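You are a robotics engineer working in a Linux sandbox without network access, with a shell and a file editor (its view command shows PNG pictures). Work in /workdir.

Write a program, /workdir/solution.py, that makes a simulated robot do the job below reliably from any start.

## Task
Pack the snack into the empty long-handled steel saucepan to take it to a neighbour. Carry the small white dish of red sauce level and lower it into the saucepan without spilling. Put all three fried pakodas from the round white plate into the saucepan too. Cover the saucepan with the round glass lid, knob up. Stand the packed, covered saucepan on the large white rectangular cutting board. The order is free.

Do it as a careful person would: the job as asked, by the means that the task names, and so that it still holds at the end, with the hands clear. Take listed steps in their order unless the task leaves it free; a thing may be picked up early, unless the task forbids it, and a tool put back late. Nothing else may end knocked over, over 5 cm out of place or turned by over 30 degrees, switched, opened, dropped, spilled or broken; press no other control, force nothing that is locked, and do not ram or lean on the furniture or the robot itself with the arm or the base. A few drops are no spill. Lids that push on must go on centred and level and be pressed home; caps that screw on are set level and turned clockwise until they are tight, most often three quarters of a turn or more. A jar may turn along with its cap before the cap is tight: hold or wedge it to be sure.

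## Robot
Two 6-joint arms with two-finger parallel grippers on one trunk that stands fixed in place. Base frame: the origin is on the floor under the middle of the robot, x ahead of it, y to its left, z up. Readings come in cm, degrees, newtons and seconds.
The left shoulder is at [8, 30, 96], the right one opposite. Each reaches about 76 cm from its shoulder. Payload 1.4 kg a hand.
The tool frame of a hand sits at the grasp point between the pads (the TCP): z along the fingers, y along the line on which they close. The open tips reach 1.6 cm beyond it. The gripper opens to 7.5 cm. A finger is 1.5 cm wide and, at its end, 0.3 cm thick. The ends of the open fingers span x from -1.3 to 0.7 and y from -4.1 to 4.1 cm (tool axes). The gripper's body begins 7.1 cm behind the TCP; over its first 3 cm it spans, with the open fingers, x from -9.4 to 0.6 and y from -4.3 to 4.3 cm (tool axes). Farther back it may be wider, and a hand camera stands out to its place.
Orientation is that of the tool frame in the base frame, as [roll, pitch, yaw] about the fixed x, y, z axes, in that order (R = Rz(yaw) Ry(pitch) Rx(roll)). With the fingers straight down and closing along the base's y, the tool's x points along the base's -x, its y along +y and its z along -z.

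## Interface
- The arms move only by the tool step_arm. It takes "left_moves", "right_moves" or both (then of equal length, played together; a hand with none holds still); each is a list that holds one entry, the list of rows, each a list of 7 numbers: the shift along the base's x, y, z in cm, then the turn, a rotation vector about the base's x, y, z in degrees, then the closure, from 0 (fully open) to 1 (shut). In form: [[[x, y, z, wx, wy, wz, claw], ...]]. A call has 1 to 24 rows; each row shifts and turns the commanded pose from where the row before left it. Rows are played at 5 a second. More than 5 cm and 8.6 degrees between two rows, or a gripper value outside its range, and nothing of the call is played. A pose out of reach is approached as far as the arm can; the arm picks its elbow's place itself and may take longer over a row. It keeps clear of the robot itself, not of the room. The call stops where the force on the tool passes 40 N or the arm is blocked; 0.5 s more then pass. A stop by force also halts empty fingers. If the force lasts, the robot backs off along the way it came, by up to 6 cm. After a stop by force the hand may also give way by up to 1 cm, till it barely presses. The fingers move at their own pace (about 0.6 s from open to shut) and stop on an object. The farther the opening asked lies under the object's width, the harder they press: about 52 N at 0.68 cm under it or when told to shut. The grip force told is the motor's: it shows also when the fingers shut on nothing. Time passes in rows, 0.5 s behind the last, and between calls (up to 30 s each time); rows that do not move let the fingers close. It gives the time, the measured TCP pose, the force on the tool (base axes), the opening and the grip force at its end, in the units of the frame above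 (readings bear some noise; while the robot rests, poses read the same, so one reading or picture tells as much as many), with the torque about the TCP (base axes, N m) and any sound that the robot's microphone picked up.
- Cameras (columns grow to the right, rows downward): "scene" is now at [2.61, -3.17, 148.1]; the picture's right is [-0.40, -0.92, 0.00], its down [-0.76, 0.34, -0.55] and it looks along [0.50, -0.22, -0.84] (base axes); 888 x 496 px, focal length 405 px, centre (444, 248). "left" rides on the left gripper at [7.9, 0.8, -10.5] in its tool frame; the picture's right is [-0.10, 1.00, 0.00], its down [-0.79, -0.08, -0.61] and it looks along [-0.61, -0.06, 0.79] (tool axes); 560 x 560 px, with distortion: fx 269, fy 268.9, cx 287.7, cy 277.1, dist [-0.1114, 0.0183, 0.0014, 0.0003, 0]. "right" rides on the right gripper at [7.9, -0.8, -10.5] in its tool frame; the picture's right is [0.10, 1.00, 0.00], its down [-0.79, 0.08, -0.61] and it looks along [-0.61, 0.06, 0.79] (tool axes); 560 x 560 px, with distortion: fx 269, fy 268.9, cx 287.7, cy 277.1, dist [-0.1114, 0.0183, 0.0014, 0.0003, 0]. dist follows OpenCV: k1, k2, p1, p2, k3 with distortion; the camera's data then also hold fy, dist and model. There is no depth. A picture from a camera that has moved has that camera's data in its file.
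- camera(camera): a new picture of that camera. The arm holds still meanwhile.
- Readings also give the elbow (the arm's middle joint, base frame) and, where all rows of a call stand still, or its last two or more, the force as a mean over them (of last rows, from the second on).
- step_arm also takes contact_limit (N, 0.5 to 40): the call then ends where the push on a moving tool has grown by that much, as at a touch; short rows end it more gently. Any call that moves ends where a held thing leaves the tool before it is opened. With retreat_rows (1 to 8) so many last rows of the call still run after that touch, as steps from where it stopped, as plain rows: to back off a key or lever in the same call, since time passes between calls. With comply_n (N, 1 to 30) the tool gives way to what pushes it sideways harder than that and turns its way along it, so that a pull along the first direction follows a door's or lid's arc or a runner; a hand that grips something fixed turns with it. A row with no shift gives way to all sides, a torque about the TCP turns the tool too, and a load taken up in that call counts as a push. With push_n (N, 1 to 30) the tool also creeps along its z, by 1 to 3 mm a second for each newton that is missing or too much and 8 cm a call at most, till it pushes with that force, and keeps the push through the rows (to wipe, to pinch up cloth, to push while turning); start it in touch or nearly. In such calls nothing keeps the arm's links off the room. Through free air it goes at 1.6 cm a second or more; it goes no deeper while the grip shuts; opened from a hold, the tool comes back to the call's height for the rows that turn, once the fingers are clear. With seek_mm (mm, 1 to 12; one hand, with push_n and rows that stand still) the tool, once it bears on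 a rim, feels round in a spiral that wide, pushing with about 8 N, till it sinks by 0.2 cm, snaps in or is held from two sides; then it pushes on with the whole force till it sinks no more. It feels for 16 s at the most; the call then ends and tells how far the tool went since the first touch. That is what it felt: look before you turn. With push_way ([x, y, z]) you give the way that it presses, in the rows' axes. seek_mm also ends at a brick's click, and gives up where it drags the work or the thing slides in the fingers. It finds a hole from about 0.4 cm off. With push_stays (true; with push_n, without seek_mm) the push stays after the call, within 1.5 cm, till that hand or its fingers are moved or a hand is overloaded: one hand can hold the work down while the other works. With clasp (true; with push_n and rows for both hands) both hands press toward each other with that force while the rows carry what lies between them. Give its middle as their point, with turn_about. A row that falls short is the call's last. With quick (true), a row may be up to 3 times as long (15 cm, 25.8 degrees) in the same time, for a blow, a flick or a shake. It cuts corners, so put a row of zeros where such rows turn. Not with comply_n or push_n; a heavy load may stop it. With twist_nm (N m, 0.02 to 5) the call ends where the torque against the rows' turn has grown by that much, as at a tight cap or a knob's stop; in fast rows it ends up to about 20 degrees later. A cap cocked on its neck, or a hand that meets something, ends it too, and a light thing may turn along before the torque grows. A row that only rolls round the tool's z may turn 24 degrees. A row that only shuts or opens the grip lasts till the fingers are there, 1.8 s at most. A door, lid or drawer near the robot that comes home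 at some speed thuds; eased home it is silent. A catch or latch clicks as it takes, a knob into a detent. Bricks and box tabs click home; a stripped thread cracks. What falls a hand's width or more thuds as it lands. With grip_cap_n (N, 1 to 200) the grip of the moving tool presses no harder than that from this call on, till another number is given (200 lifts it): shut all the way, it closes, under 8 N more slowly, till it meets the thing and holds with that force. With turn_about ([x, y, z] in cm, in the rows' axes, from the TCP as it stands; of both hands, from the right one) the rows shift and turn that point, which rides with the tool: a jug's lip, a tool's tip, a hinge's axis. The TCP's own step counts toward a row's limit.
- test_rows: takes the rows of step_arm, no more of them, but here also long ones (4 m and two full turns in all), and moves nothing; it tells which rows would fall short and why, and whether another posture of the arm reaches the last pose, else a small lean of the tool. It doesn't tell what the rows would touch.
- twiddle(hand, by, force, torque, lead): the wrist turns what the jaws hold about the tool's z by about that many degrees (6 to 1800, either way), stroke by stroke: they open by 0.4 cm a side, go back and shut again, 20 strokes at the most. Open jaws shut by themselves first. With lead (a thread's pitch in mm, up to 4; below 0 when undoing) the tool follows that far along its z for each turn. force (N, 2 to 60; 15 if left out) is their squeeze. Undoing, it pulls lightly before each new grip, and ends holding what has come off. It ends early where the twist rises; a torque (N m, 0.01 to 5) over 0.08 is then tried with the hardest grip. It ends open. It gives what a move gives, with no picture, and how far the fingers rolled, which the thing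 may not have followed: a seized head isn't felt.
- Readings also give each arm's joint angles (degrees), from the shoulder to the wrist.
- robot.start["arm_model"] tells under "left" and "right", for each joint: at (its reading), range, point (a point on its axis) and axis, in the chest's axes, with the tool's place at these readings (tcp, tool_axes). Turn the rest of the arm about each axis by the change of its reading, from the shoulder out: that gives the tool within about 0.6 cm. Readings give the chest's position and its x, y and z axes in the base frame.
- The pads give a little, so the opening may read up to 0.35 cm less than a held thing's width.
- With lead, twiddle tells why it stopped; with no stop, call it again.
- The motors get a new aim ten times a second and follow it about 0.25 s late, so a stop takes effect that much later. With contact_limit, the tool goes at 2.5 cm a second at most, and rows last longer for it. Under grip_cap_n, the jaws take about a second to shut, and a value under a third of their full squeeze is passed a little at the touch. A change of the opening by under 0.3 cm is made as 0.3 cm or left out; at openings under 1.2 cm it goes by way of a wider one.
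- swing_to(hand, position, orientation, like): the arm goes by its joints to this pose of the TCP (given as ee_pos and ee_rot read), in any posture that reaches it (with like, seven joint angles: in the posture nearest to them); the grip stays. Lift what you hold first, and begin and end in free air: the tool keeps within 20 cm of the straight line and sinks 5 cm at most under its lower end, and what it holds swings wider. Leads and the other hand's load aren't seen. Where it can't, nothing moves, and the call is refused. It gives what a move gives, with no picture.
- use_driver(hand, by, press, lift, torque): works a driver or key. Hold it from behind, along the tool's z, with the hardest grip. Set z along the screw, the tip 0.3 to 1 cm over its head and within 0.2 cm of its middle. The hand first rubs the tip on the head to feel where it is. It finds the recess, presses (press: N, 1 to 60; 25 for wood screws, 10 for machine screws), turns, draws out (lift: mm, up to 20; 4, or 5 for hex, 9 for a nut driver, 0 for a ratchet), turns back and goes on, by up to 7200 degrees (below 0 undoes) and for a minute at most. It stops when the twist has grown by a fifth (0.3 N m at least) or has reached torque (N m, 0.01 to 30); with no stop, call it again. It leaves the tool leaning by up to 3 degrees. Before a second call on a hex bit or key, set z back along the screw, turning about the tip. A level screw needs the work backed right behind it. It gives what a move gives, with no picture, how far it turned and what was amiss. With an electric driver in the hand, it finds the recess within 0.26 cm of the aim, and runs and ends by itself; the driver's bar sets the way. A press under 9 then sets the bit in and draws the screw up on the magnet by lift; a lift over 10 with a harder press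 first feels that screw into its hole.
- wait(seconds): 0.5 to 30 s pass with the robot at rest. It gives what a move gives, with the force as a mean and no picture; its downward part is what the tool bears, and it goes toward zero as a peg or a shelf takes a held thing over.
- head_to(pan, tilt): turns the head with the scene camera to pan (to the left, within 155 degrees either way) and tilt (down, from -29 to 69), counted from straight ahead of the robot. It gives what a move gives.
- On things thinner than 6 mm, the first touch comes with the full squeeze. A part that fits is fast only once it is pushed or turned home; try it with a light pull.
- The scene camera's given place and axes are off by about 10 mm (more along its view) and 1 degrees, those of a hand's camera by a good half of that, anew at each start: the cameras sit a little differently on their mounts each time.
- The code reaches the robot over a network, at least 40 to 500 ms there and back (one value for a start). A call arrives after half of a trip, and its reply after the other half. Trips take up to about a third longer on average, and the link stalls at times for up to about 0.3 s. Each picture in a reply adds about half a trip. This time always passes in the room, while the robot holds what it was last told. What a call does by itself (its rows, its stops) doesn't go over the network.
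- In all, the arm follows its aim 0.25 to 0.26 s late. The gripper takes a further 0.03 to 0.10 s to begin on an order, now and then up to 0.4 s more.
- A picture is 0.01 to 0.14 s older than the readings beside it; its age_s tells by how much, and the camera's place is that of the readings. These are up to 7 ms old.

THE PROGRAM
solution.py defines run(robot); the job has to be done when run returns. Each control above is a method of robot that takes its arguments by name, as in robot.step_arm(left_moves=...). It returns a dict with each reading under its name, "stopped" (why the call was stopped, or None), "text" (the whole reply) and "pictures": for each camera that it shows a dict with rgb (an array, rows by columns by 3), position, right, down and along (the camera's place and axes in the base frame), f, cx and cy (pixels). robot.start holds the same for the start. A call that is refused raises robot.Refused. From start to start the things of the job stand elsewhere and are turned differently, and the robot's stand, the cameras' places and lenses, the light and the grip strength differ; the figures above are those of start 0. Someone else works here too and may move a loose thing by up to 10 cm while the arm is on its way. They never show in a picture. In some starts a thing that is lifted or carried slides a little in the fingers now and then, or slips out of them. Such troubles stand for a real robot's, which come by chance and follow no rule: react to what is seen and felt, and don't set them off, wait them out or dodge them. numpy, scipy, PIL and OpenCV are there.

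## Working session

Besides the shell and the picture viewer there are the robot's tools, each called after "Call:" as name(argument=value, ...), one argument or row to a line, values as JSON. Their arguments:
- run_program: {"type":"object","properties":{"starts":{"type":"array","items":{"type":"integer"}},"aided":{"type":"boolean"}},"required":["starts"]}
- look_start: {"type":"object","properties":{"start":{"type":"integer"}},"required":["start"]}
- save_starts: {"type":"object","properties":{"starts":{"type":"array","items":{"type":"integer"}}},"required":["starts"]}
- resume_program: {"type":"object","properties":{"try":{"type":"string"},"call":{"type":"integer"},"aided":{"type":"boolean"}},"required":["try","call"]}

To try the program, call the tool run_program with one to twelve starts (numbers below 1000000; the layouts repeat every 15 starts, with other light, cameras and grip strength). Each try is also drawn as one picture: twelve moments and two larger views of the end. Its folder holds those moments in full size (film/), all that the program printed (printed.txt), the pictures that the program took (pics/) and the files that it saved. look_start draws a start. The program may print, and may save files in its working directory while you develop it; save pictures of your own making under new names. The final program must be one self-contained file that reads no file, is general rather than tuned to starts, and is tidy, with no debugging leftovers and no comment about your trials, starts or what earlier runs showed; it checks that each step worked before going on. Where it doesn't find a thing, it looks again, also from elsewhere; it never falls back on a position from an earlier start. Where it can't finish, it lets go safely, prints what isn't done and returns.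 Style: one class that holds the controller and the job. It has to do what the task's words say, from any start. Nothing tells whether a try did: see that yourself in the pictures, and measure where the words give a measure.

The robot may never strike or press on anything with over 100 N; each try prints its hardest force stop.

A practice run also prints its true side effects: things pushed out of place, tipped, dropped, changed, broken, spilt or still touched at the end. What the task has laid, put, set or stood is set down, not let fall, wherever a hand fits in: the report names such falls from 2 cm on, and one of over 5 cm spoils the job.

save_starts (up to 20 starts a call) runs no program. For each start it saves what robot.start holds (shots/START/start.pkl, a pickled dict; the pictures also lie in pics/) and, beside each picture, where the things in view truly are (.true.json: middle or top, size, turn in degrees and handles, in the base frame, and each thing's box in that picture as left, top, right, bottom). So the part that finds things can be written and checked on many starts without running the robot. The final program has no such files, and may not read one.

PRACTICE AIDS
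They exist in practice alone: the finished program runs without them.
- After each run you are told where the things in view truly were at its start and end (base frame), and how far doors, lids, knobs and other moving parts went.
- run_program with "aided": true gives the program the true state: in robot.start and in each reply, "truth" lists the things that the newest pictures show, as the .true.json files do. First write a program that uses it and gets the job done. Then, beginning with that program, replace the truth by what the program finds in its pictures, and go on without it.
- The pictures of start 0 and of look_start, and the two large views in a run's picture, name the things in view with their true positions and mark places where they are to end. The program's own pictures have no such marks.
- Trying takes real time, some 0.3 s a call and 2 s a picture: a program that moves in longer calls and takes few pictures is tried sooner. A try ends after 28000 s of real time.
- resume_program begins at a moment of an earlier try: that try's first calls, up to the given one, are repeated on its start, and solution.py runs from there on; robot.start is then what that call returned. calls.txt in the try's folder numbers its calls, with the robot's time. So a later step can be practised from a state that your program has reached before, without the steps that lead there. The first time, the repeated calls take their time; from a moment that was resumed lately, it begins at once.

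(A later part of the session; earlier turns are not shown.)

```bash
cd /workdir; sed -n 1529,1826p solution.py
```

```text
    def over_start(self):
        """The pose in which the loaded hand was just after lifting."""
        return self.held.grasp.positions[0] + GRIPS[self.held.name].hover * UP, self.held.grasp.rots[0]

    def land(self, position, rot):
        """Lower what is held to a pose and rest it there. Gives how far it stays above."""
        hand = self.held.hand
        for count in range(3):
            stopped = self.go(hand, [(position, rot)], 0.7)
            lags = not count and not stopped and 0.6 < self.pose(hand)[0][2] - position[2] < 2
            if not lags and SHIFTED not in stopped:
                break
        return self.ease(position, rot)

    def ease(self, position, rot):
        """Hand the weight of what is held over to what lies below, so that the soft arm neither
        presses nor springs back on letting go. Gives how far the tool stays above the pose."""
        hand = self.held.hand
        goal = self.aim_for(hand, position, rot)
        for _ in range(3):
            before = self.read_pose(hand)[0][2]
            eased = at_height(goal[0], before - 0.3), goal[1]
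            self.play({hand: straight_rows(way_between(self.held.aim, eased), 0.8) + [STILL]})
            if before - self.read_pose(hand)[0][2] < 0.4:
                return self.pose(hand)[0][2] - position[2]
            if self.pose(hand)[0][2] < position[2] - 2:
                break
        raise Setback(f"nothing bears the {self.held.name}")

    def let_go(self):
        hand, name = self.held.hand, self.held.name
        if name in ("pan", "lid"):
            tcp, tool = self.pose(hand)
            self.way_out[hand] = [(tcp + GRIPS[name].height * UP, tool)]
        self.note_release()
        self.set_gap(hand, self.gap(hand) + GRIPS[name].parting)

    def resting(self, name, places, base):
        """Where a thing's rim is when it stands at places on a support of this height."""
        places = np.atleast_2d(places)
        return np.c_[places[:, :2], np.full(len(places), self.counter + base + RIMS[name][1])]

    # ------------------------------------------------------------------------ the job

    def bring_pan_near(self):
        """Unless it stands so already, stand the saucepan where the left hand can work deep inside it."""
        def liking(spots, handles):
            away = np.abs(wrap(handles - self.radial("left", spots)[:, None] + 65 * DEG))
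            return (-0.5 * np.maximum(self.distance("left", spots) - PACKING_DISTANCE, 0)[:, None] ** 2
                    - 8 * np.maximum(away - 55 * DEG, 0) ** 2)

        def planner():
            pan = self.rim("pan")
            nearest = min(pan[0], self.rim("lid")[0] - 0.5, self.rim("plate")[0] - 1.5)
            spots = np.stack(grid(nearest + np.arange(0, 9, 1.5), np.arange(-15, 25, 1.0)), 1)
            spots = self.resting("pan", spots, 0)
            spots = spots[np.abs(self.distance("left", spots) - PACKING_DISTANCE) < 4]
            merit = liking(spots, self.handle + TURNS) - 0.03 * flat(spots - pan)[:, None]
            return self.plan_carry("right", "pan", spots, merit, ())

        if liking(self.rim("pan")[None], np.array([self.handle])).item() < -2.5:
            self.shift_pan(planner)

    def plan_insertion(self, grasps=None):
        """The best way to stand the dish in the saucepan, to one side as the left arm sees it."""
        pan = self.rim("pan")
        radial = self.radial("left", pan)
        angle, radius = grid(degrees(-175, 180, 10), [2.7, 3.1])
        spots = self.resting("dish", pan + radius[:, None] * heading(radial + angle), self.base["pan"] + PAN_FLOOR)
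        liking = -2 * np.abs(np.abs(angle) - 85 * DEG) * (len(self.packed) < 3) + 0.6 * (radius - 3)
        entry = pan + (RIMS["dish"][1] + 1.2) * UP - 1.5 * heading(radial)
        return self.plan_carry("left", "dish", spots, liking[:, None], ("pan",), entry, grasps)

    def plan_room(self, packed):
        """How the dish could go into the saucepan beside these pakodas: its spot and the score."""
        side, tilt = grid([1, -1], degrees(23, 29, 3))
        azimuth = np.full(len(side), self.radial("left", self.rim("pan")))
        positions, rots = pinch_pose("dish", np.zeros(3), azimuth, side, tilt)
        grasps = SimpleNamespace(middle=np.zeros(3), positions=positions, rots=rots, scores=np.zeros(len(side)))
        known, self.loose, self.packed = (self.loose, self.packed), [], packed
        plan = self.plan_insertion(grasps)
        self.loose, self.packed = known
        return plan or SimpleNamespace(spot=None, score=-np.inf)

    def dish_spot(self):
        """Where in the saucepan the dish stands or is going to stand."""
        if self.in_pan(self.rim("dish")):
            return self.rim("dish")
        spot = self.plan_room(self.packed).spot
        return needed(self.plan_room([]).spot if spot is None else spot, "dish")

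    def unpack_one(self):
        """If the pakodas leave the dish no room, choose the one that is most in its way to be laid anew.
        Little room is improved on only a few times, and only by moving one that is easy to get at."""
        def outward(place):
            return flat(place - self.rim("pan"))

        score = self.plan_room(self.packed).score
        if score > (-2.5 if self.relaid < PAKODAS - 1 else -np.inf):
            return
        packed = sorted(self.packed, key=outward)
        scores = [self.plan_room(packed[:k] + packed[k + 1:]).score - 0.3 * outward(place)
                  for k, place in enumerate(packed) if np.isinf(score) or outward(place) < 3.6]
        if scores and max(scores) >= score + 0.5:
            self.loose.insert(0, packed.pop(np.argmax(scores)))
            self.packed, self.delivered, self.relaid = packed, self.delivered - 1, self.relaid + 1

    def plan_slot(self):
        """The best way to lay a pakoda in the saucepan. The side away from the dish's spot is
        filled from as near to the left shoulder as the hand gets."""
        pan = self.rim("pan")
        radial = self.radial("left", pan)
        angle, radius = grid(degrees(-135, 135, 7.5), [3.8, 4.5, 5.2])
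        slots = self.pakoda_level(pan) + radius[:, None] * heading(radial + angle)
        dish = self.dish_spot()
        room = np.min([flat(slots - dish) - 2.5] + [flat(slots - place) for place in self.packed], axis=0)
        room -= 2 * PAKODA_RADIUS
        slot, swing, tilt, roll = grid(np.flatnonzero(room > -0.8), degrees(-80, 80, 20), degrees(4, 36, 8),
                                       degrees(-120, 120, 15))
        if not len(slot):
            return None
        rots = leaning(radial + swing, tilt, roll)
        body = hand_points((self.held.width if self.held else 3.4) + GRIPS["pakoda"].parting, self.mount["left"], 0.8)
        fall = np.maximum(fingertip_rise(body, rots, 0.2), 0.2)
        positions = slots[slot] + np.outer(fall, UP) - rots @ PAKODA_IN_HAND
        entry = pan + (PAKODA_MIDDLE + 2.0) * UP - 1.5 * heading(radial) - rots @ PAKODA_IN_HAND
        liking = 2 * np.abs(angle[slot]) - 3 * np.maximum(0.6 - room[slot], 0) ** 2 + 0.4 * radius[slot] - fall
        keys = [entry, positions + GRIPS["pakoda"].hover * UP, positions]
        obstacles = self.obstacles("pakoda", "packed") + [upright(place, 0.6, place[2] + 0.4) for place in self.packed]
        scores = self.rate("left", [(key, rots) for key in keys], liking, body, obstacles, 0.9)
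        best = scores.argmax()
        if np.isinf(scores[best]):
            return None
        return SimpleNamespace(keys=[(key[best], rots[best]) for key in keys])

    def pack_pakodas(self):
        def planner():
            grasps = self.grasps("left", "pakoda")
            best = (grasps.scores - 0.4 * length(turn_between(grasps.rots, slot.keys[0][1]))).argmax()
            return SimpleNamespace(middle=grasps.middle, position=grasps.positions[best], rot=grasps.rots[best])

        self.bring_pan_near()
        self.park("right")
        for _ in range(PAKODAS + 4):
            self.look_into_pan("left")
            self.loose.sort(key=lambda place: self.distance("left", place))
            if self.packed and not self.in_pan(self.rim("dish")):
                self.unpack_one()
            counts = len(self.packed), self.delivered
            if min(counts) >= PAKODAS:
                return
            if not self.loose:
                self.see_loose(self.look_at("left", "plate"))
            if not self.loose and max(counts) >= PAKODAS:
                return
            if not self.loose:
                raise Setback("a pakoda is missing")
            slot = needed(self.plan_slot(), "pakoda")
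            self.take("left", "pakoda", planner)
            self.set_down(self.plan_slot, "pan")
            self.delivered += 1
        raise Setback("the pakodas aren't all in the saucepan")

    def pack_dish(self):
        """Make sure that the pakodas leave room, and lower the dish into the saucepan. Where the hand
        can't take it steeply enough for that, the dish first goes onto the empty plate, which is nearer."""
        def to_plate():
            spots = self.resting("dish", self.rim("plate"), PLATE_FLOOR)
            return self.plan_carry("left", "dish", spots, np.zeros((1, 1)), ("plate",))

        if not self.in_pan(self.rim("dish")):
            self.pack_pakodas()
            direct = self.plan_insertion()
            if (direct is None or direct.score < -2.5) and flat(self.rim("dish") - self.rim("plate")) > 4:
                self.take("left", "dish", to_plate)
                self.set_down(to_plate, "plate")
            self.take("left", "dish", self.plan_insertion)
            self.set_down(self.plan_insertion, "pan")
        seen = self.find(self.look_into_pan("left"), "dish") is not None
        if not seen:
            self.park("left")
            seen = self.sight_anywhere(self.picture("scene"), "dish")
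        if not seen or not self.in_pan(self.rim("dish")):
            raise Setback("the dish doesn't show in the saucepan")

    def stand_on_board(self):
        def planner():
            deep, wide = self.board_axes()
            back, aside = grid(np.arange(-4.8, 0.1, 0.6), np.arange(-9, 9.1, 1.5))
            spots = self.rim("board") + np.outer(back, deep) + np.outer(aside, wide)
            spots = self.resting("pan", spots, RIMS["board"][1])
            inside = self.on_board(spots)
            liking = (-0.6 * np.maximum(10.5 - inside, 0) ** 2 - 3 * np.maximum(8.8 - inside, 0)
                      - 0.25 * np.maximum(self.distance("right", spots) - 60, 0) ** 2)
            handles = self.handle + TURNS
            under_hand = np.maximum(np.abs(wrap(handles - self.radial("right", spots)[:, None])) - 140 * DEG, 0)
            overhang = np.maximum(4.5 - self.on_board(spots[:, None] + RIMS["pan"][0] * heading(handles)), 0)
            merit = liking[:, None] - 4 * under_hand - 0.3 * overhang ** 2
            return self.plan_carry("right", "pan", spots, merit, ("board",))

        if not self.pan_on_board:
            self.shift_pan(planner, "board")
        self.look_at("right", "pan")
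        self.check_place("right", "board")
        if not self.pan_on_board:
            raise Setback("the saucepan doesn't stand on the board")

    def cover(self):
        """Lay the lid on the saucepan; lift and shift it again until it lies level in its seat."""
        def planner():
            if not self.covered and not self.pan_on_board:
                raise Setback("the saucepan no longer stands on the board")
            seat = self.lid_seat()
            radial = self.radial("right", seat)
            beside = 0 if self.covered else 3 * heading(radial) + 10 * heading(radial + np.pi / 2)
            entry = seat + 4 * UP - beside
            return self.plan_carry("right", "lid", seat[None], np.zeros((1, 1)), ("pan", "handle"), entry)

        if not self.covered:
            if not self.pan_on_board:
                self.stand_on_board()
            position, rot = needed(planner(), "lid").keys[-1]
            self.travel("right", position + 5 * UP - 3 * heading(self.radial("right", position)), rot)
            self.sight(self.picture("right"), "pan")
        for _ in range(5):
            if self.covered:
                self.look_at("right", "lid")
                if not self.tilt["lid"].any() and flat(self.rim("lid") - self.rim("pan")) < 1.6:
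                    return
            target = None if self.covered else "pan"
            self.take("right", "lid", planner)
            self.set_down(planner, target)
        raise Setback("the lid doesn't lie in its seat")

    def put_back(self):
        """Set down what is held where it was taken; the saucepan stays where it is."""
        if self.held and self.held.name == "pan":
            self.put_down_here()
        elif self.held:
            hand, grasp = self.held.hand, self.held.grasp
            self.travel(hand, *self.over_start())
            self.move(hand, *self.over_start(), pace=1.0, within=GRIPS[self.held.name].within)
            self.way_out[hand] = [self.over_start()]
            self.land(grasp.positions[0], grasp.rots[0])
            self.let_go()

    def put_down_here(self):
        """Lower what is held straight onto whatever lies below it."""
        if self.held:
            tcp, tool = self.pose(self.held.hand)
            if self.held.name != "pakoda":
                level = self.held.grasp.rots[0]
                tool = turn(turn_between(level, tool)[2] * UP) @ level
            lowest = placed(self.held.points, tcp, tool)[:, 2].min()
            floor = self.counter + self.support(self.held.name, tcp + tool @ self.held.middle)
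            self.way_out[self.held.hand] = [(tcp, tool)]
            self.land(tcp - (lowest - floor) * UP, tool)
            self.let_go()

    def recover(self):
        """Put back what is held, clear the view and look at everything anew."""
        self.put_back()
        self.park(*HANDS)
        self.survey()

    def attempt(self, step, *arguments):
        """Do a step and tell whether it worked."""
        try:
            step(*arguments)
            return True
        except (Setback, self.robot.Refused) as setback:
            print("Setback:", setback)
            return False

    def do_job(self):
        """Go through the steps; after a setback, recover and take up the same step again."""
        steps = [(self.prepare, "readying the hands"), (self.survey, "finding the things"),
                 (self.calibrate, "measuring the arms"), (self.pack_pakodas, "putting the pakodas into the saucepan"),
                 (self.pack_dish, "lowering the dish into the saucepan"),
                 (self.stand_on_board, "standing the saucepan on the board"), (self.cover, "covering the saucepan")]
        setbacks, upset = 0, False
        while steps and setbacks < MOST_SETBACKS:
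            if upset and self.known("board"):
                upset = not self.attempt(self.recover)
            else:
                upset = not self.attempt(steps[0][0])
                if not upset:
                    steps.pop(0)
            setbacks += upset
        self.attempt(self.put_back)
        self.attempt(self.put_down_here)
        for hand in self.mount:
            self.attempt(self.park, hand)
        print("Not done: " + "; ".join(label for _, label in steps) if steps else "The job is done.")


def run(robot):
    SnackPacker(robot).do_job()
```

Call:
run_program(
  starts=[73,74,75,76,77,78,79,80,81,82,83,84],
)

```text
start 73: the program ran to its end; ended at 465 s after 198 calls; force stops 0; side effects: none; picture: runs/030_start73/film.png
truly, at the start (base frame, cm): dip dish middle [68.6, 12.2, 88.5], turned -48.0 degrees; saucepan middle [38.4, -2.9, 91.9], turned 176.0 degrees; pakoda middle [49.0, 30.3, 88.9], turned -90.0 degrees; pakoda middle [49.0, 22.3, 88.8], turned -90.0 degrees; pakoda middle [55.5, 26.3, 88.9], turned -90.0 degrees; saucepan lid middle [45.6, -38.3, 89.9], turned 161.0 degrees; board top [72.0, -20.1, 88.1], turned -90.0 degrees; side plate middle [51.5, 26.3, 88.0], turned -90.0 degrees; top drawer middle [60.2, -12.0, 75.2], slid to 0.0 (shut 0.0, open 47.5); plastic board middle [72.0, -20.1, 87.5], turned -90.0 degrees; second drawer middle [60.2, -12.0, 61.4], slid to 0.0 (shut 0.0, open 47.5)
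truly, at the end (base frame, cm): dip dish middle [70.4, -31.8, 90.1], turned -174.0 degrees; saucepan middle [63.0, -22.6, 93.0], turned 131.0 degrees; pakoda middle [66.4, -24.1, 89.9], turned -90.0 degrees; pakoda middle [63.4, -27.7, 89.8], turned 177.0 degrees; pakoda middle [64.5, -30.8, 89.8], turned 150.0 degrees; saucepan lid middle [68.6, -28.8, 99.6], turned -176.0 degrees; board top [72.0, -20.1, 88.1], turned -90.0 degrees
truly, parts that move: top drawer slides from 0 (shut) to 475 (open) mm: 0 at the start, 0 to 0 on the way, 0 at the end; second drawer slides from 0 (shut) to 475 (open) mm: 0 at the start, 0 to 0 on the way, 0 at the end; kitchen scale tare button slides from 0 (shut) to 2 (open) mm: -0 at the start, -0 to -0 on the way, -0 at the end; third drawer slides from 0 (shut) to 475 (open) mm: 0 at the start, 0 to 0 on the way, 0 at the end
The job is done.

start 74: the program ran to its end; ended at 597 s after 283 calls; force stops 0; side effects: none; picture: runs/030_start74/film.png
truly, at the start (base frame, cm): dip dish middle [70.8, 15.4, 88.5], turned 86.0 degrees; saucepan middle [37.5, -2.9, 91.9], turned 150.0 degrees; pakoda middle [49.0, 30.3, 88.9], turned -90.0 degrees; pakoda middle [49.0, 22.3, 88.8], turned -90.0 degrees; pakoda middle [55.5, 26.3, 88.9], turned -90.0 degrees; saucepan lid middle [44.7, -33.7, 89.9], turned 84.0 degrees; board top [72.0, -20.1, 88.1], turned -90.0 degrees; side plate middle [51.5, 26.3, 88.0], turned -90.0 degrees; top drawer middle [60.2, -12.0, 75.2], slid to 0.0 (shut 0.0, open 47.5); plastic board middle [72.0, -20.1, 87.5], turned -90.0 degrees; second drawer middle [60.2, -12.0, 61.4], slid to 0.0 (shut 0.0, open 47.5)
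truly, at the end (base frame, cm): dip dish middle [71.5, -24.5, 90.1], turned 77.0 degrees; saucepan middle [64.7, -33.5, 93.0], turned -128.0 degrees; pakoda middle [65.0, -30.5, 89.9], turned 11.0 degrees; pakoda middle [69.1, -32.4, 89.8], turned -80.0 degrees; pakoda middle [73.3, -31.0, 89.8], turned -109.0 degrees; saucepan lid middle [69.9, -26.9, 99.6], turned 115.0 degrees; board top [72.0, -20.1, 88.1], turned -90.0 degrees
truly, parts that move: top drawer slides from 0 (shut) to 475 (open) mm: 0 at the start, 0 to 0 on the way, 0 at the end; second drawer slides from 0 (shut) to 475 (open) mm: 0 at the start, 0 to 0 on the way, 0 at the end; kitchen scale tare button slides from 0 (shut) to 2 (open) mm: -0 at the start, -0 to -0 on the way, -0 at the end; third drawer slides from 0 (shut) to 475 (open) mm: 0 at the start, 0 to 0 on the way, 0 at the end
Setback: the pakoda slipped out of the fingers
Setback: the pakoda slipped out of the fingers
Setback: the pakoda slipped out of the fingers
Setback: the saucepan was stopped on its way: stopped in row 5 (right hand): the held thing left the tool; the commanded pose is now the measured one
The job is done.

start 75: the program ran to its end; ended at 398 s after 209 calls; force stops 0; side effects: none; picture: runs/030_start75/film.png
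truly, at the start (base frame, cm): dip dish middle [62.0, 4.0, 88.5], turned -90.0 degrees; saucepan middle [37.2, -6.0, 91.9], turned 172.0 degrees; pakoda middle [49.0, 25.3, 88.9], turned -90.0 degrees; pakoda middle [49.0, 17.3, 88.8], turned -90.0 degrees; pakoda middle [55.5, 21.3, 88.9], turned -90.0 degrees; saucepan lid middle [45.6, -46.4, 89.9], turned -20.0 degrees; board top [72.0, -25.1, 88.1], turned -90.0 degrees; side plate middle [51.5, 21.3, 88.0], turned -90.0 degrees; top drawer middle [60.2, -17.0, 75.2], slid to 0.0 (shut 0.0, open 47.5); plastic board middle [72.0, -25.1, 87.5], turned -90.0 degrees; second drawer middle [60.2, -17.0, 61.4], slid to 0.0 (shut 0.0, open 47.5)
truly, at the end (base frame, cm): dip dish middle [71.8, -29.6, 90.1], turned -33.0 degrees; saucepan middle [64.3, -36.0, 93.0], turned -122.0 degrees; pakoda middle [68.4, -23.5, 89.9], turned -34.0 degrees; pakoda middle [67.8, -34.8, 89.8], turned 34.0 degrees; pakoda middle [66.5, -31.9, 89.8], turned -36.0 degrees; saucepan lid middle [68.9, -28.8, 99.7], turned 4.0 degrees; board top [72.0, -25.1, 88.1], turned -90.0 degrees
truly, parts that move: top drawer slides from 0 (shut) to 475 (open) mm: 0 at the start, 0 to 0 on the way, 0 at the end; second drawer slides from 0 (shut) to 475 (open) mm: 0 at the start, 0 to 0 on the way, 0 at the end; kitchen scale tare button slides from 0 (shut) to 2 (open) mm: -0 at the start, -0 to -0 on the way, -0 at the end
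The job is done.

start 76: the program ran to its end; ended at 440 s after 234 calls; force stops 0; side effects: none; picture: runs/030_start76/film.png
truly, at the start (base frame, cm): dip dish middle [62.0, -1.0, 88.5], turned -90.0 degrees; saucepan middle [37.7, -16.5, 91.9], turned -175.0 degrees; pakoda middle [49.0, 20.3, 88.9], turned -90.0 degrees; pakoda middle [49.0, 12.3, 88.8], turned -90.0 degrees; pakoda middle [55.5, 16.3, 88.9], turned -90.0 degrees; saucepan lid middle [44.5, -49.5, 89.9], turned 65.0 degrees; board top [72.0, -30.1, 88.1], turned -90.0 degrees; side plate middle [51.5, 16.3, 88.0], turned -90.0 degrees; top drawer middle [60.2, -22.0, 75.2], slid to 0.0 (shut 0.0, open 47.5); second drawer middle [60.2, -22.0, 61.4], slid to 0.0 (shut 0.0, open 47.5); plastic board middle [72.0, -30.1, 87.5], turned -90.0 degrees
truly, at the end (base frame, cm): dip dish middle [70.9, -27.6, 90.1], turned -89.0 degrees; saucepan middle [64.7, -37.2, 93.0], turned -121.0 degrees; pakoda middle [65.0, -34.6, 89.9], turned 19.0 degrees; pakoda middle [68.5, -36.0, 89.8], turned -79.0 degrees; pakoda middle [70.9, -34.0, 89.8], turned 86.0 degrees; saucepan lid middle [69.1, -29.9, 99.6], turned 82.0 degrees; board top [72.0, -30.1, 88.1], turned -90.0 degrees
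truly, parts that move: top drawer slides from 0 (shut) to 475 (open) mm: 0 at the start, 0 to 0 on the way, 0 at the end; second drawer slides from 0 (shut) to 475 (open) mm: 0 at the start, 0 to 0 on the way, 0 at the end; kitchen scale tare button slides from 0 (shut) to 2 (open) mm: -0 at the start, -0 to -0 on the way, -0 at the end
The job is done.

start 77: the program ran to its end; ended at 481 s after 257 calls; force stops 0; side effects: none; picture: runs/030_start77/film.png
truly, at the start (base frame, cm): dip dish middle [67.0, 9.0, 88.5], turned -90.0 degrees; saucepan middle [48.5, -5.3, 91.9], turned -101.0 degrees; pakoda middle [54.0, 30.3, 88.9], turned -90.0 degrees; pakoda middle [54.0, 22.3, 88.8], turned -90.0 degrees; pakoda middle [60.5, 26.3, 88.9], turned -90.0 degrees; saucepan lid middle [51.0, -45.1, 89.9], turned -86.0 degrees; board top [77.0, -20.1, 88.1], turned -90.0 degrees; side plate middle [56.5, 26.3, 88.0], turned -90.0 degrees; top drawer middle [65.2, -12.0, 75.2], slid to 0.0 (shut 0.0, open 47.5); plastic board middle [77.0, -20.1, 87.5], turned -90.0 degrees; second drawer middle [65.2, -12.0, 61.4], slid to 0.0 (shut 0.0, open 47.5)
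truly, at the end (base frame, cm): dip dish middle [75.3, -24.4, 90.1], turned -125.0 degrees; saucepan middle [70.7, -33.8, 93.0], turned -101.0 degrees; pakoda middle [73.7, -31.1, 89.9], turned -102.0 degrees; pakoda middle [69.1, -30.6, 89.8], turned 41.0 degrees; pakoda middle [67.1, -27.4, 90.1], turned 12.0 degrees; saucepan lid middle [72.2, -25.6, 99.6], turned -71.0 degrees; board top [77.0, -20.1, 88.1], turned -90.0 degrees
truly, parts that move: top drawer slides from 0 (shut) to 475 (open) mm: 0 at the start, 0 to 0 on the way, 0 at the end; second drawer slides from 0 (shut) to 475 (open) mm: 0 at the start, 0 to 0 on the way, 0 at the end; kitchen scale tare button slides from 0 (shut) to 2 (open) mm: -0 at the start, -0 to -0 on the way, -0 at the end; third drawer slides from 0 (shut) to 475 (open) mm: 0 at the start, 0 to 0 on the way, 0 at the end
Setback: the fingers missed the pakoda
The job is done.

start 78: the program ran to its end; ended at 461 s after 221 calls; force stops 0; side effects: none; picture: runs/030_start78/film.png
truly, at the start (base frame, cm): dip dish middle [62.0, 4.0, 88.5], turned -90.0 degrees; saucepan middle [36.6, -9.9, 91.9], turned -163.0 degrees; pakoda middle [49.0, 25.3, 88.9], turned -90.0 degrees; pakoda middle [49.0, 17.3, 88.8], turned -90.0 degrees; pakoda middle [55.5, 21.3, 88.9], turned -90.0 degrees; saucepan lid middle [44.2, -48.5, 89.9], turned 84.0 degrees; board top [72.0, -25.1, 88.1], turned -90.0 degrees; side plate middle [51.5, 21.3, 88.0], turned -90.0 degrees; top drawer middle [60.2, -17.0, 75.2], slid to 0.0 (shut 0.0, open 47.5); plastic board middle [72.0, -25.1, 87.5], turned -90.0 degrees; second drawer middle [60.2, -17.0, 61.4], slid to 0.0 (shut 0.0, open 47.5)
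truly, at the end (base frame, cm): dip dish middle [65.7, -28.8, 90.1], turned 168.0 degrees; saucepan middle [63.6, -22.8, 93.0], turned 130.0 degrees; pakoda middle [74.6, -32.6, 89.9], turned -139.0 degrees; pakoda middle [74.4, -29.3, 89.8], turned 24.0 degrees; pakoda middle [71.2, -33.1, 89.8], turned 75.0 degrees; saucepan lid middle [69.1, -29.1, 99.6], turned 108.0 degrees; board top [72.0, -25.1, 88.1], turned -90.0 degrees
truly, parts that move: top drawer slides from 0 (shut) to 475 (open) mm: 0 at the start, 0 to 0 on the way, 0 at the end; second drawer slides from 0 (shut) to 475 (open) mm: 0 at the start, 0 to 0 on the way, 0 at the end; kitchen scale tare button slides from 0 (shut) to 2 (open) mm: -0 at the start, -0 to -0 on the way, -0 at the end
The job is done.

start 79: the program ran to its end; ended at 500 s after 313 calls; force stops 0; side effects: spilled 6 ml or g; dip dish was dropped, not set down; something was spilt; dip dish was let fall 7 cm into its place; picture: runs/030_start79/film.png
truly, at the start (base frame, cm): dip dish middle [57.0, -1.0, 88.5], turned -90.0 degrees; saucepan middle [50.3, -10.0, 91.9], turned 0.0 degrees; pakoda middle [44.0, 20.3, 88.9], turned -90.0 degrees; pakoda middle [44.0, 12.3, 88.8], turned -90.0 degrees; pakoda middle [50.5, 16.3, 88.9], turned -90.0 degrees; saucepan lid middle [39.6, -44.8, 89.9], turned 26.0 degrees; board top [67.0, -30.1, 88.1], turned -90.0 degrees; side plate middle [46.5, 16.3, 88.0], turned -90.0 degrees
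truly, at the end (base frame, cm): dip dish middle [50.8, 5.1, 89.4], turned -94.0 degrees; saucepan middle [43.2, -12.6, 91.9], turned -53.0 degrees; pakoda middle [33.4, -4.8, 88.8], turned -16.0 degrees; pakoda middle [39.0, -1.2, 88.7], turned 105.0 degrees; pakoda middle [34.7, -9.5, 88.7], turned -157.0 degrees; saucepan lid middle [39.6, -44.8, 89.9], turned 26.0 degrees; board top [67.0, -30.1, 88.1], turned -90.0 degrees
truly, parts that move: top drawer slides from 0 (shut) to 475 (open) mm: 0 at the start, 0 to 0 on the way, 0 at the end; kitchen scale tare button slides from 0 (shut) to 2 (open) mm: -0 at the start, -0 to -0 on the way, -0 at the end; second drawer slides from 0 (shut) to 475 (open) mm: 0 at the start, 0 to 0 on the way, 0 at the end
Setback: the dish slipped out of the fingers
Setback: the dish slipped out of the fingers
Setback: nowhere in view: dish
Setback: nowhere in view: dish
Setback: nowhere in view: dish
Setback: nowhere in view: dish
Setback: nowhere in view: dish
Setback: nowhere in view: dish
Setback: nowhere in view: dish
Setback: nowhere in view: dish
Setback: nowhere in view: dish
Setback: nowhere in view: dish
Setback: nowhere in view: dish
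Setback: nowhere in view: dish
Setback: nowhere in view: dish
Setback: nowhere in view: dish
Not done: lowering the dish into the saucepan; standing the saucepan on the board; covering the saucepan

start 80: the program ran to its end; ended at 430 s after 221 calls; force stops 0; side effects: none; picture: runs/030_start80/film.png
truly, at the start (base frame, cm): dip dish middle [62.0, 4.0, 88.5], turned -90.0 degrees; saucepan middle [55.3, -5.0, 91.9], turned 0.0 degrees; pakoda middle [49.0, 25.3, 88.9], turned -90.0 degrees; pakoda middle [49.0, 17.3, 88.8], turned -90.0 degrees; pakoda middle [55.5, 21.3, 88.9], turned -90.0 degrees; saucepan lid middle [43.8, -36.3, 89.9], turned -167.0 degrees; board top [72.0, -25.1, 88.1], turned -90.0 degrees; side plate middle [51.5, 21.3, 88.0], turned -90.0 degrees; top drawer middle [60.2, -17.0, 75.2], slid to 0.0 (shut 0.0, open 47.5); plastic board middle [72.0, -25.1, 87.5], turned -90.0 degrees; second drawer middle [60.2, -17.0, 61.4], slid to 0.0 (shut 0.0, open 47.5)
truly, at the end (base frame, cm): dip dish middle [72.5, -29.0, 90.1], turned -132.0 degrees; saucepan middle [71.9, -37.4, 93.0], turned -69.0 degrees; pakoda middle [64.1, -26.3, 89.9], turned -36.0 degrees; pakoda middle [63.1, -29.8, 89.8], turned -148.0 degrees; pakoda middle [65.7, -33.7, 89.8], turned -11.0 degrees; saucepan lid middle [69.1, -29.6, 99.6], turned -143.0 degrees; board top [72.0, -25.1, 88.1], turned -90.0 degrees
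truly, parts that move: top drawer slides from 0 (shut) to 475 (open) mm: 0 at the start, 0 to 0 on the way, 0 at the end; second drawer slides from 0 (shut) to 475 (open) mm: 0 at the start, 0 to 0 on the way, 0 at the end; kitchen scale tare button slides from 0 (shut) to 2 (open) mm: -0 at the start, -0 to -0 on the way, -0 at the end
The job is done.

start 81: the program ran to its end; ended at 500 s after 268 calls; force stops 0; side effects: none; picture: runs/030_start81/film.png
truly, at the start (base frame, cm): dip dish middle [57.0, -1.0, 88.5], turned -90.0 degrees; saucepan middle [50.3, -10.0, 91.9], turned 0.0 degrees; pakoda middle [44.0, 20.3, 88.9], turned -90.0 degrees; pakoda middle [44.0, 12.3, 88.8], turned -90.0 degrees; pakoda middle [50.5, 16.3, 88.9], turned -90.0 degrees; saucepan lid middle [41.7, -55.3, 89.9], turned 13.0 degrees; board top [67.0, -30.1, 88.1], turned -90.0 degrees; side plate middle [46.5, 16.3, 88.0], turned -90.0 degrees; top drawer middle [55.2, -22.0, 75.2], slid to 0.0 (shut 0.0, open 47.5); plastic board middle [67.0, -30.1, 87.5], turned -90.0 degrees; second drawer middle [55.2, -22.0, 61.4], slid to 0.0 (shut 0.0, open 47.5)
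truly, at the end (base frame, cm): dip dish middle [67.6, -36.6, 90.1], turned -44.0 degrees; saucepan middle [67.5, -43.9, 93.0], turned -67.0 degrees; pakoda middle [60.3, -35.2, 89.9], turned -38.0 degrees; pakoda middle [59.0, -39.0, 89.8], turned 21.0 degrees; pakoda middle [62.4, -39.8, 89.8], turned 30.0 degrees; saucepan lid middle [64.3, -36.1, 99.7], turned 12.0 degrees; board top [67.0, -30.1, 88.1], turned -90.0 degrees
truly, parts that move: top drawer slides from 0 (shut) to 475 (open) mm: 0 at the start, 0 to 0 on the way, 0 at the end; second drawer slides from 0 (shut) to 475 (open) mm: 0 at the start, 0 to 0 on the way, 0 at the end; kitchen scale tare button slides from 0 (shut) to 2 (open) mm: -0 at the start, -0 to -0 on the way, -0 at the end
Setback: the fingers missed the pakoda
Setback: the pakoda slipped out of the fingers
The job is done.

start 82: the program ran to its end; ended at 569 s after 256 calls; force stops 0; side effects: none; picture: runs/030_start82/film.png
truly, at the start (base frame, cm): dip dish middle [62.0, -1.0, 88.5], turned -90.0 degrees; saucepan middle [55.3, -10.0, 91.9], turned 0.0 degrees; pakoda middle [49.0, 20.3, 88.9], turned -90.0 degrees; pakoda middle [49.0, 12.3, 88.8], turned -90.0 degrees; pakoda middle [55.5, 16.3, 88.9], turned -90.0 degrees; saucepan lid middle [45.0, -50.6, 89.9], turned -109.0 degrees; board top [72.0, -30.1, 88.1], turned -90.0 degrees; side plate middle [51.5, 16.3, 88.0], turned -90.0 degrees; top drawer middle [60.2, -22.0, 75.2], slid to 0.0 (shut 0.0, open 47.5); second drawer middle [60.2, -22.0, 61.4], slid to 0.0 (shut 0.0, open 47.5); plastic board middle [72.0, -30.1, 87.5], turned -90.0 degrees
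truly, at the end (base frame, cm): dip dish middle [67.1, -31.3, 90.1], turned -132.0 degrees; saucepan middle [72.2, -37.2, 93.0], turned -69.0 degrees; pakoda middle [72.3, -24.1, 89.9], turned -88.0 degrees; pakoda middle [73.3, -33.3, 89.5], turned -148.0 degrees; pakoda middle [73.7, -28.7, 89.8], turned -169.0 degrees; saucepan lid middle [69.2, -29.5, 99.7], turned -102.0 degrees; board top [72.0, -30.1, 88.1], turned -90.0 degrees
truly, parts that move: top drawer slides from 0 (shut) to 475 (open) mm: 0 at the start, 0 to 0 on the way, 0 at the end; second drawer slides from 0 (shut) to 475 (open) mm: 0 at the start, 0 to 0 on the way, 0 at the end; kitchen scale tare button slides from 0 (shut) to 2 (open) mm: -0 at the start, -0 to -0 on the way, -0 at the end
Setback: the pakoda slipped out of the fingers
Setback: the fingers missed the pakoda
Setback: the pakoda slipped out of the fingers
The job is done.

start 83: the program ran to its end; ended at 500 s after 253 calls; force stops 0; side effects: none; picture: runs/030_start83/film.png
truly, at the start (base frame, cm): dip dish middle [68.4, 10.1, 88.5], turned -82.0 degrees; saucepan middle [55.3, -5.0, 91.9], turned 0.0 degrees; pakoda middle [49.0, 25.3, 88.9], turned -90.0 degrees; pakoda middle [49.0, 17.3, 88.8], turned -90.0 degrees; pakoda middle [55.5, 21.3, 88.9], turned -90.0 degrees; saucepan lid middle [45.7, -47.8, 89.9], turned 4.0 degrees; board top [72.0, -25.1, 88.1], turned -90.0 degrees; side plate middle [51.5, 21.3, 88.0], turned -90.0 degrees; top drawer middle [60.2, -17.0, 75.2], slid to 0.0 (shut 0.0, open 47.5); plastic board middle [72.0, -25.1, 87.5], turned -90.0 degrees; second drawer middle [60.2, -17.0, 61.4], slid to 0.0 (shut 0.0, open 47.5)
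truly, at the end (base frame, cm): dip dish middle [72.9, -29.8, 90.1], turned -138.0 degrees; saucepan middle [72.6, -37.5, 93.0], turned -68.0 degrees; pakoda middle [66.1, -33.5, 89.9], turned 48.0 degrees; pakoda middle [65.8, -28.6, 89.8], turned 135.0 degrees; pakoda middle [69.6, -35.9, 89.8], turned 64.0 degrees; saucepan lid middle [69.6, -29.8, 99.6], turned 12.0 degrees; board top [72.0, -25.1, 88.1], turned -90.0 degrees
truly, parts that move: top drawer slides from 0 (shut) to 475 (open) mm: 0 at the start, 0 to 0 on the way, 0 at the end; second drawer slides from 0 (shut) to 475 (open) mm: 0 at the start, 0 to 0 on the way, 0 at the end; tap spout turns from 0 (shut) to 60 (open) degrees: 0 at the start, 0 to 0 on the way, 0 at the end; kitchen scale tare button slides from 0 (shut) to 2 (open) mm: -0 at the start, -0 to -0 on the way, -0 at the end
Setback: the pakoda slipped out of the fingers
Setback: the fingers missed the pakoda
The job is done.

start 84: the program ran to its end; ended at 485 s after 237 calls; force stops 0; side effects: none; picture: runs/030_start84/film.png
truly, at the start (base frame, cm): dip dish middle [62.0, 4.0, 88.5], turned -90.0 degrees; saucepan middle [38.2, -8.6, 91.9], turned 178.0 degrees; pakoda middle [49.0, 25.3, 88.9], turned -90.0 degrees; pakoda middle [49.0, 17.3, 88.8], turned -90.0 degrees; pakoda middle [55.5, 21.3, 88.9], turned -90.0 degrees; saucepan lid middle [45.6, -34.1, 89.9], turned -104.0 degrees; board top [72.0, -25.1, 88.1], turned -90.0 degrees; side plate middle [51.5, 21.3, 88.0], turned -90.0 degrees; top drawer middle [60.2, -17.0, 75.2], slid to 0.0 (shut 0.0, open 47.5); plastic board middle [72.0, -25.1, 87.5], turned -90.0 degrees; second drawer middle [60.2, -17.0, 61.4],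 slid to 0.0 (shut 0.0, open 47.5)
truly, at the end (base frame, cm): dip dish middle [70.3, -25.9, 90.1], turned -100.0 degrees; saucepan middle [64.5, -36.3, 93.0], turned -122.0 degrees; pakoda middle [65.5, -34.1, 89.9], turned 27.0 degrees; pakoda middle [69.2, -34.4, 89.8], turned -90.0 degrees; pakoda middle [71.5, -31.8, 89.8], turned -95.0 degrees; saucepan lid middle [69.0, -29.3, 99.6], turned -88.0 degrees; board top [72.0, -25.1, 88.1], turned -90.0 degrees
truly, parts that move: top drawer slides from 0 (shut) to 475 (open) mm: 0 at the start, 0 to 0 on the way, 0 at the end; second drawer slides from 0 (shut) to 475 (open) mm: 0 at the start, 0 to 0 on the way, 0 at the end; kitchen scale tare button slides from 0 (shut) to 2 (open) mm: -0 at the start, -0 to -0 on the way, -0 at the end; tap lever turns from 0 (shut) to 40 (open) degrees: 0 at the start, 0 to 0 on the way, 0 at the end
Setback: the pakoda slipped out of the fingers
Setback: the left hand can't reach [55.0, 21.0, 96.0]
Setback: the pakoda isn't where it was
The job is done.
```

View /workdir/runs/030_start79/film.png

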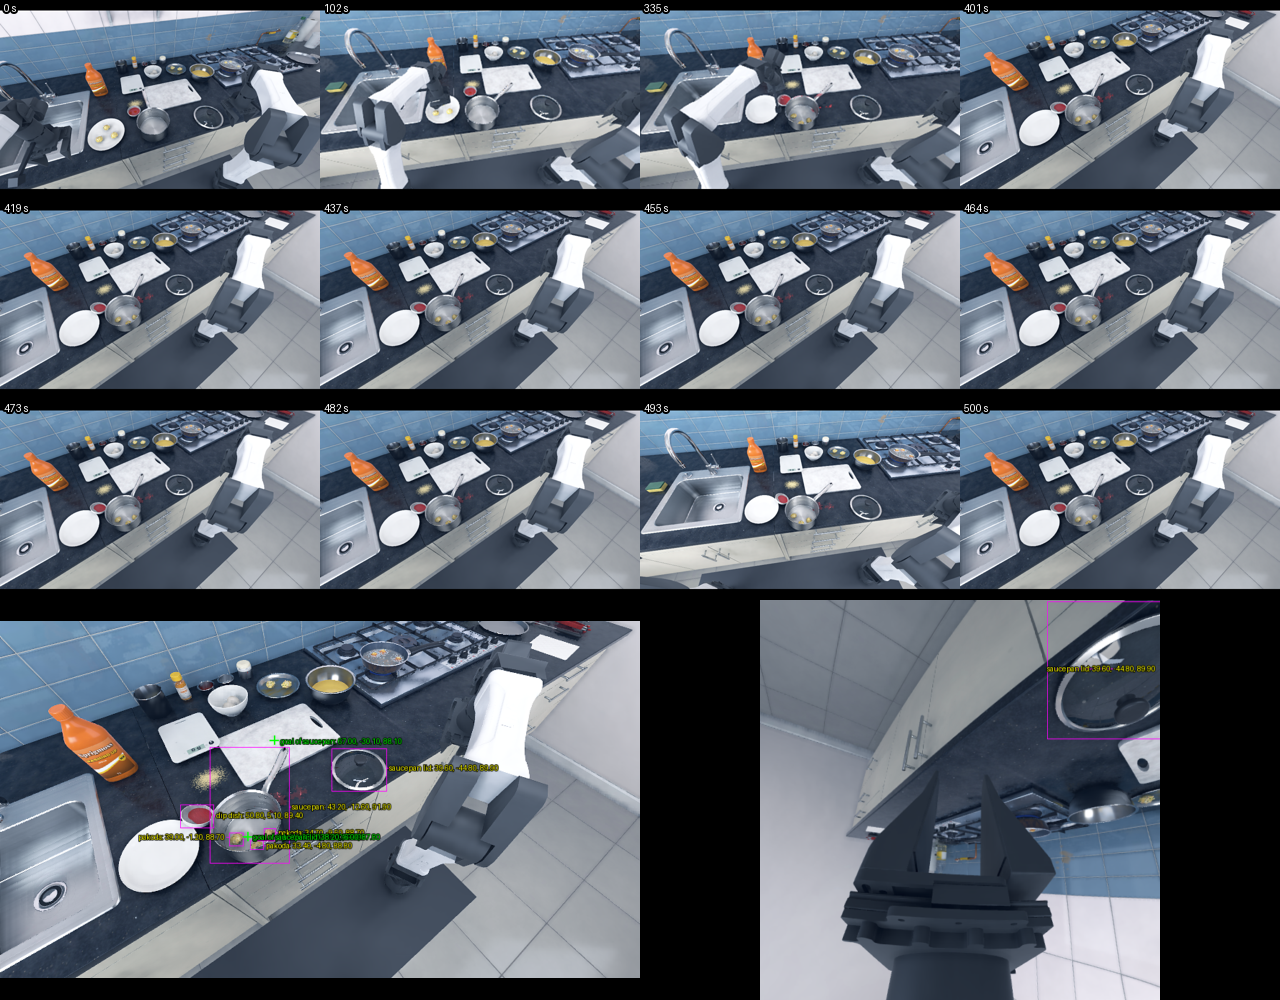

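```bash
cd /workdir; cp solution.py dev/final_030.py; ls runs/030_start79; ls runs/030_start79/pics | wc -l; grep -n -i -E "left the tool|thud|sound|stopped" runs/030_start79/calls.txt | head -20; head -5 runs/030_start79/calls.txt; cat dev/sh2.py
```

```text
calls.txt
film
film.png
pics
printed.txt
solution.py
214
1 2.5 s step_arm
2 5.8 s step_arm
3 5.9 s camera
4 6.4 s camera
5 8.1 s step_arm
# sh2.py RUNDIR cols width name...   -> pics/v.png
import sys,cv2,numpy as np,glob
d,cols,w=sys.argv[1],int(sys.argv[2]),int(sys.argv[3]);ims=[]
d=glob.glob(f'/workdir/runs/*{d}')[-1]
for n in sys.argv[4:]:
    f=glob.glob(f'{d}/pics/{int(n):03d}_*.png')[0];im=cv2.imread(f)
    if 'scene' in f: im=im[:,196:692]
    else: im=im[::-1,::-1]
    im=cv2.resize(im,(w,w),interpolation=cv2.INTER_AREA).copy();cv2.putText(im,f.split('/')[-1][:-4],(5,16),0,.5,(0,255,255),1);ims.append(im)
while len(ims)%cols: ims.append(np.zeros_like(ims[0]))
cv2.imwrite('/workdir/pics/v.png',np.vstack([np.hstack(ims[i:i+cols]) for i in range(0,len(ims),cols)]))
```

```bash
cd /workdir; awk 'NR>=125 && NR<=200' runs/030_start79/calls.txt | tr '\n' ';'; echo; ls runs/030_start79/pics/*.png | sed 's/.*\///' | sed -n 30,62p | tr '\n' ' '; ls runs/030_start79/film
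```

```text
125 235.7 s step_arm;126 236.9 s step_arm;127 238.1 s step_arm;128 239.2 s step_arm;129 242.0 s step_arm;130 243.2 s step_arm;131 245.0 s step_arm;132 250.1 s step_arm;133 251.1 s step_arm;134 251.2 s camera;135 254.2 s step_arm;136 255.2 s step_arm;137 256.9 s step_arm;138 257.9 s step_arm;139 259.4 s step_arm;140 260.6 s step_arm;141 261.9 s step_arm;142 265.3 s step_arm;143 267.4 s step_arm;144 267.5 s camera;145 273.7 s step_arm;146 273.8 s camera;147 275.8 s step_arm;148 276.8 s step_arm;149 276.9 s camera;150 279.0 s step_arm;151 280.1 s step_arm;152 282.9 s step_arm;153 284.1 s step_arm;154 285.9 s step_arm;155 287.4 s step_arm;156 293.2 s step_arm;157 294.6 s step_arm;158 294.7 s camera;159 298.2 s step_arm;160 299.2 s step_arm;161 300.8 s step_arm;162 301.9 s step_arm;163 302.9 s step_arm;164 303.9 s step_arm;165 305.3 s step_arm;166 309.0 s step_arm;167 310.8 s step_arm;168 310.9 s camera;169 313.4 s step_arm;170 313.5 s camera;171 317.6 s step_arm;172 317.9 s camera;173 320.4 s step_arm;174 321.4 s step_arm;175 321.5 s camera;176 323.5 s step_arm;177 324.6 s step_arm;178 325.6 s step_arm;179 327.0 s step_arm;180 328.6 s step_arm;181 330.1 s step_arm;182 334.9 s step_arm;183 336.3 s step_arm;184 337.9 s step_arm;185 342.0 s step_arm;186 342.1 s camera;187 348.1 s step_arm;188 348.2 s camera;189 353.1 s step_arm;190 353.2 s camera;191 356.2 s step_arm;192 357.2 s step_arm;193 357.3 s camera;194 359.8 s step_arm;195 360.8 s step_arm;196 361.8 s step_arm;197 363.2 s step_arm;198 364.9 s step_arm;199 367.0 s step_arm;200 368.6 s step_arm;
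116_left.png 119_left.png 122_left.png 124_left.png 128_left.png 139_left.png 144_left.png 146_left.png 151_left.png 163_left.png 174_left.png 176_left.png 179_left.png 189_left.png 200_left.png 202_left.png 205_left.png 208_left.png 220_scene.png 222_left.png 224_left.png 227_left.png 238_scene.png 240_scene.png 242_scene.png 244_scene.png 246_scene.png 248_scene.png 250_scene.png 252_scene.png 254_scene.png 256_scene.png 258_scene.png 00_0s.png
01_102s.png
02_335s.png
03_401s.png
04_419s.png
05_437s.png
06_455s.png
07_464s.png
08_473s.png
09_482s.png
10_493s.png
11_500s.png
```

```bash
cd /workdir; awk 'NR>=200 && NR<=212' runs/030_start79/calls.txt | tr '\n' ';'; python dev/sh2.py 030_start79 4 400 200 202 205 208 220 222 224 227
```

```text
200 368.6 s step_arm;201 370.2 s step_arm;202 374.3 s step_arm;203 374.4 s camera;204 376.8 s head_to;205 376.9 s camera;206 379.2 s head_to;207 379.3 s camera;208 381.8 s head_to;209 381.9 s camera;210 384.0 s head_to;211 384.1 s camera;212 386.7 s head_to;
```

View /workdir/pics/v.png

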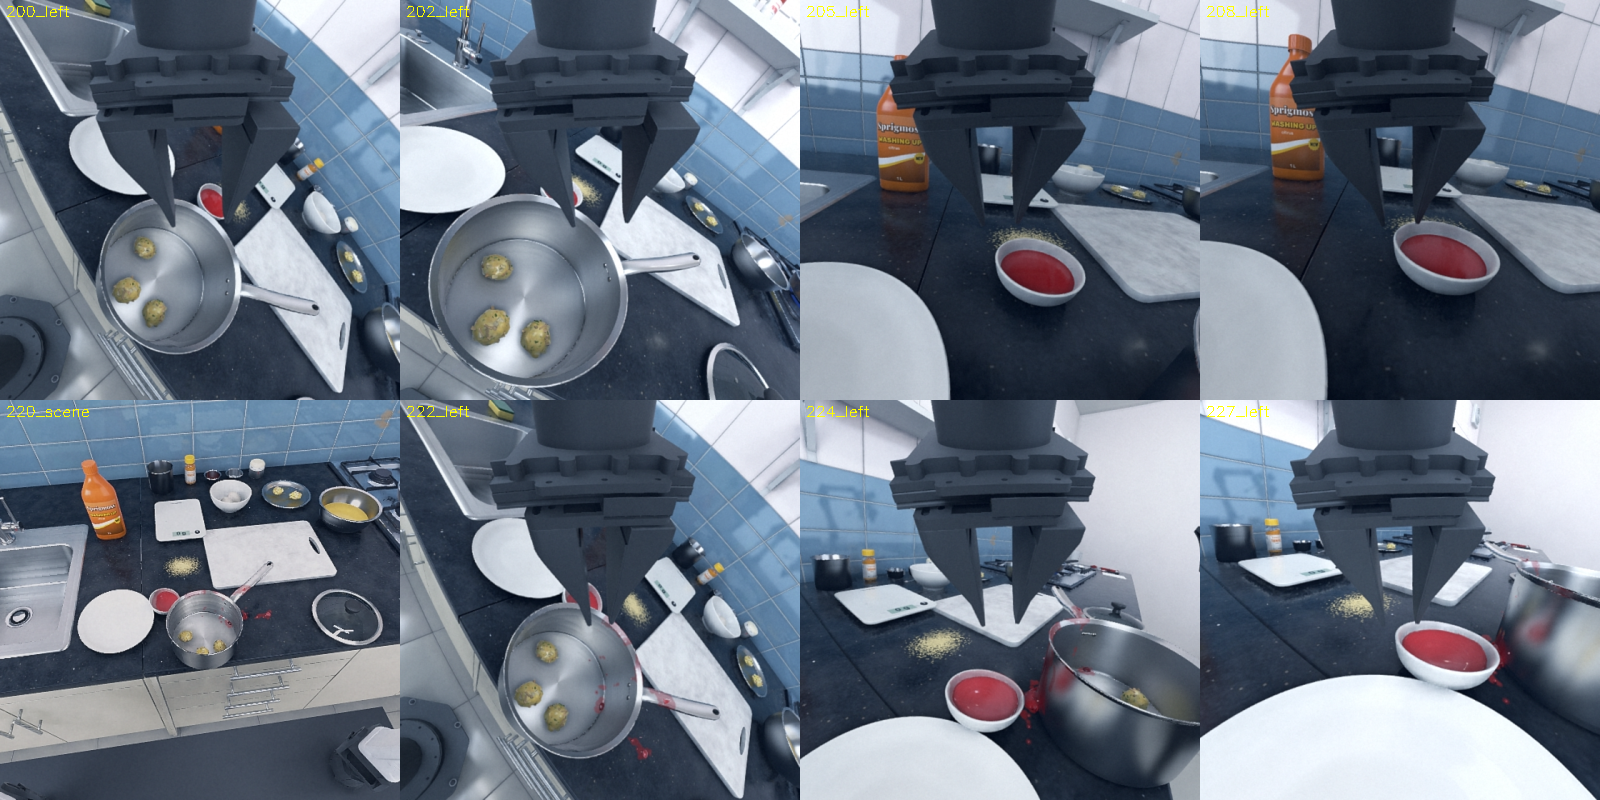

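View /workdir/runs/030_start79/film/02_335s.png

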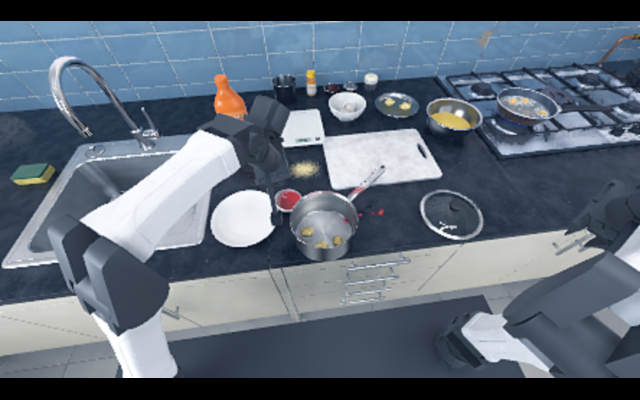

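```bash
cd /workdir; cat dev/e8.py; cat dev/o.sh; grep -l "dish slipped" runs/*/printed.txt
```

```text
def main(b):
    b.do_job()
#!/bin/bash
# compact view of out.txt: o.sh RUN START
cat /workdir/runs/$(printf %03d $1)_start$2/out.txt | sed 's/ *true / T/; s/ yaw / y/; s/ grip / g/; s/  */ /g; s/\[ /[/g; s/pack_pakodas/pp/; s/bring_pan_near/bpn/; s/move short/ms/; s/check_place/cp/'| cut -c1-${3:-150}
runs/028_start72/printed.txt
runs/030_start79/printed.txt
```

```bash
cd /workdir; cat dev/mk.sh; ls dev; grep -l -E "dish slipped" runs/*/out.txt; cat dev/dbg*.py 2>/dev/null | head -120
```

```text
#!/bin/bash
cd /workdir/dev; cat p[0-9]*.py devtail.py "$@" > ../solution.py
bak1
bak2
bak3
bak4
bak5
bak6
base.py
devtail.py
devtail_old.txt
e.py
e1.py
e10.py
e11.py
e12.py
e13.py
e14.py
e15.py
e2.py
e3.py
e4.py
e5.py
e6.py
e7.py
e8.py
e9.py
ed.py
errfit.py
ff.pkl
final.sh
final_030.py
fing.py
hd.pkl
kin.py
known_views.pkl
lay.py
lead.txt
mk.sh
mv.py
nar.pkl
o.sh
off.py
old_p1.txt
old_p1_geom.txt
p1a_geom.py
p1c_old.txt
p1c_pics.py
p2_core.py
p3_move.py
p4_look.py
p5_job.py
probe.txt
probe_head.txt
prof.py
ring.pkl
s1.txt
s2.txt
sh2.py
sheet.py
sim.py
sim10.py
sim2.py
sim3.py
sum.sh
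t1.py
t2.py
t3.py
t4.py
t5.py
t6.py
t_aim.py
t_arm.py
t_bl.py
t_bl2.py
t_bl3.py
t_bl4.py
t_blk.py
t_blk2.py
t_clear.py
t_clear2.py
t_cov.py
t_cr.py
t_cr2.py
t_crop.py
t_dbg.py
t_dish.py
t_dist.py
t_ds.py
t_ds2.py
t_ff.py
t_ff2.py
t_grip.py
t_hd.py
t_hd2.py
t_hd3.py
t_head.py
t_j.py
t_j2.py
t_j3.py
t_lag.py
t_lid.py
t_lid2.py
t_lid3.py
t_lid4.py
t_lid5.py
t_nar.py
t_nar2.py
t_pak.py
t_pk.py
t_prof.py
t_prof2.py
t_ps.py
t_q.py
t_ring.py
t_ring2.py
t_ring3.py
t_ring4.py
t_ring5.py
t_sight.py
t_sl.py
t_sl2.py
t_tc2.py
t_tch.py
t_tr.py
t_tr2.py
t_tr3.py
t_vis.py
trials.pkl
true_poses.pkl
view.py
vis0.py
x1.py
runs/014_start28/out.txt
runs/014_start29/out.txt
runs/021_start28/out.txt
runs/025_start26/out.txt
runs/025_start56/out.txt
```

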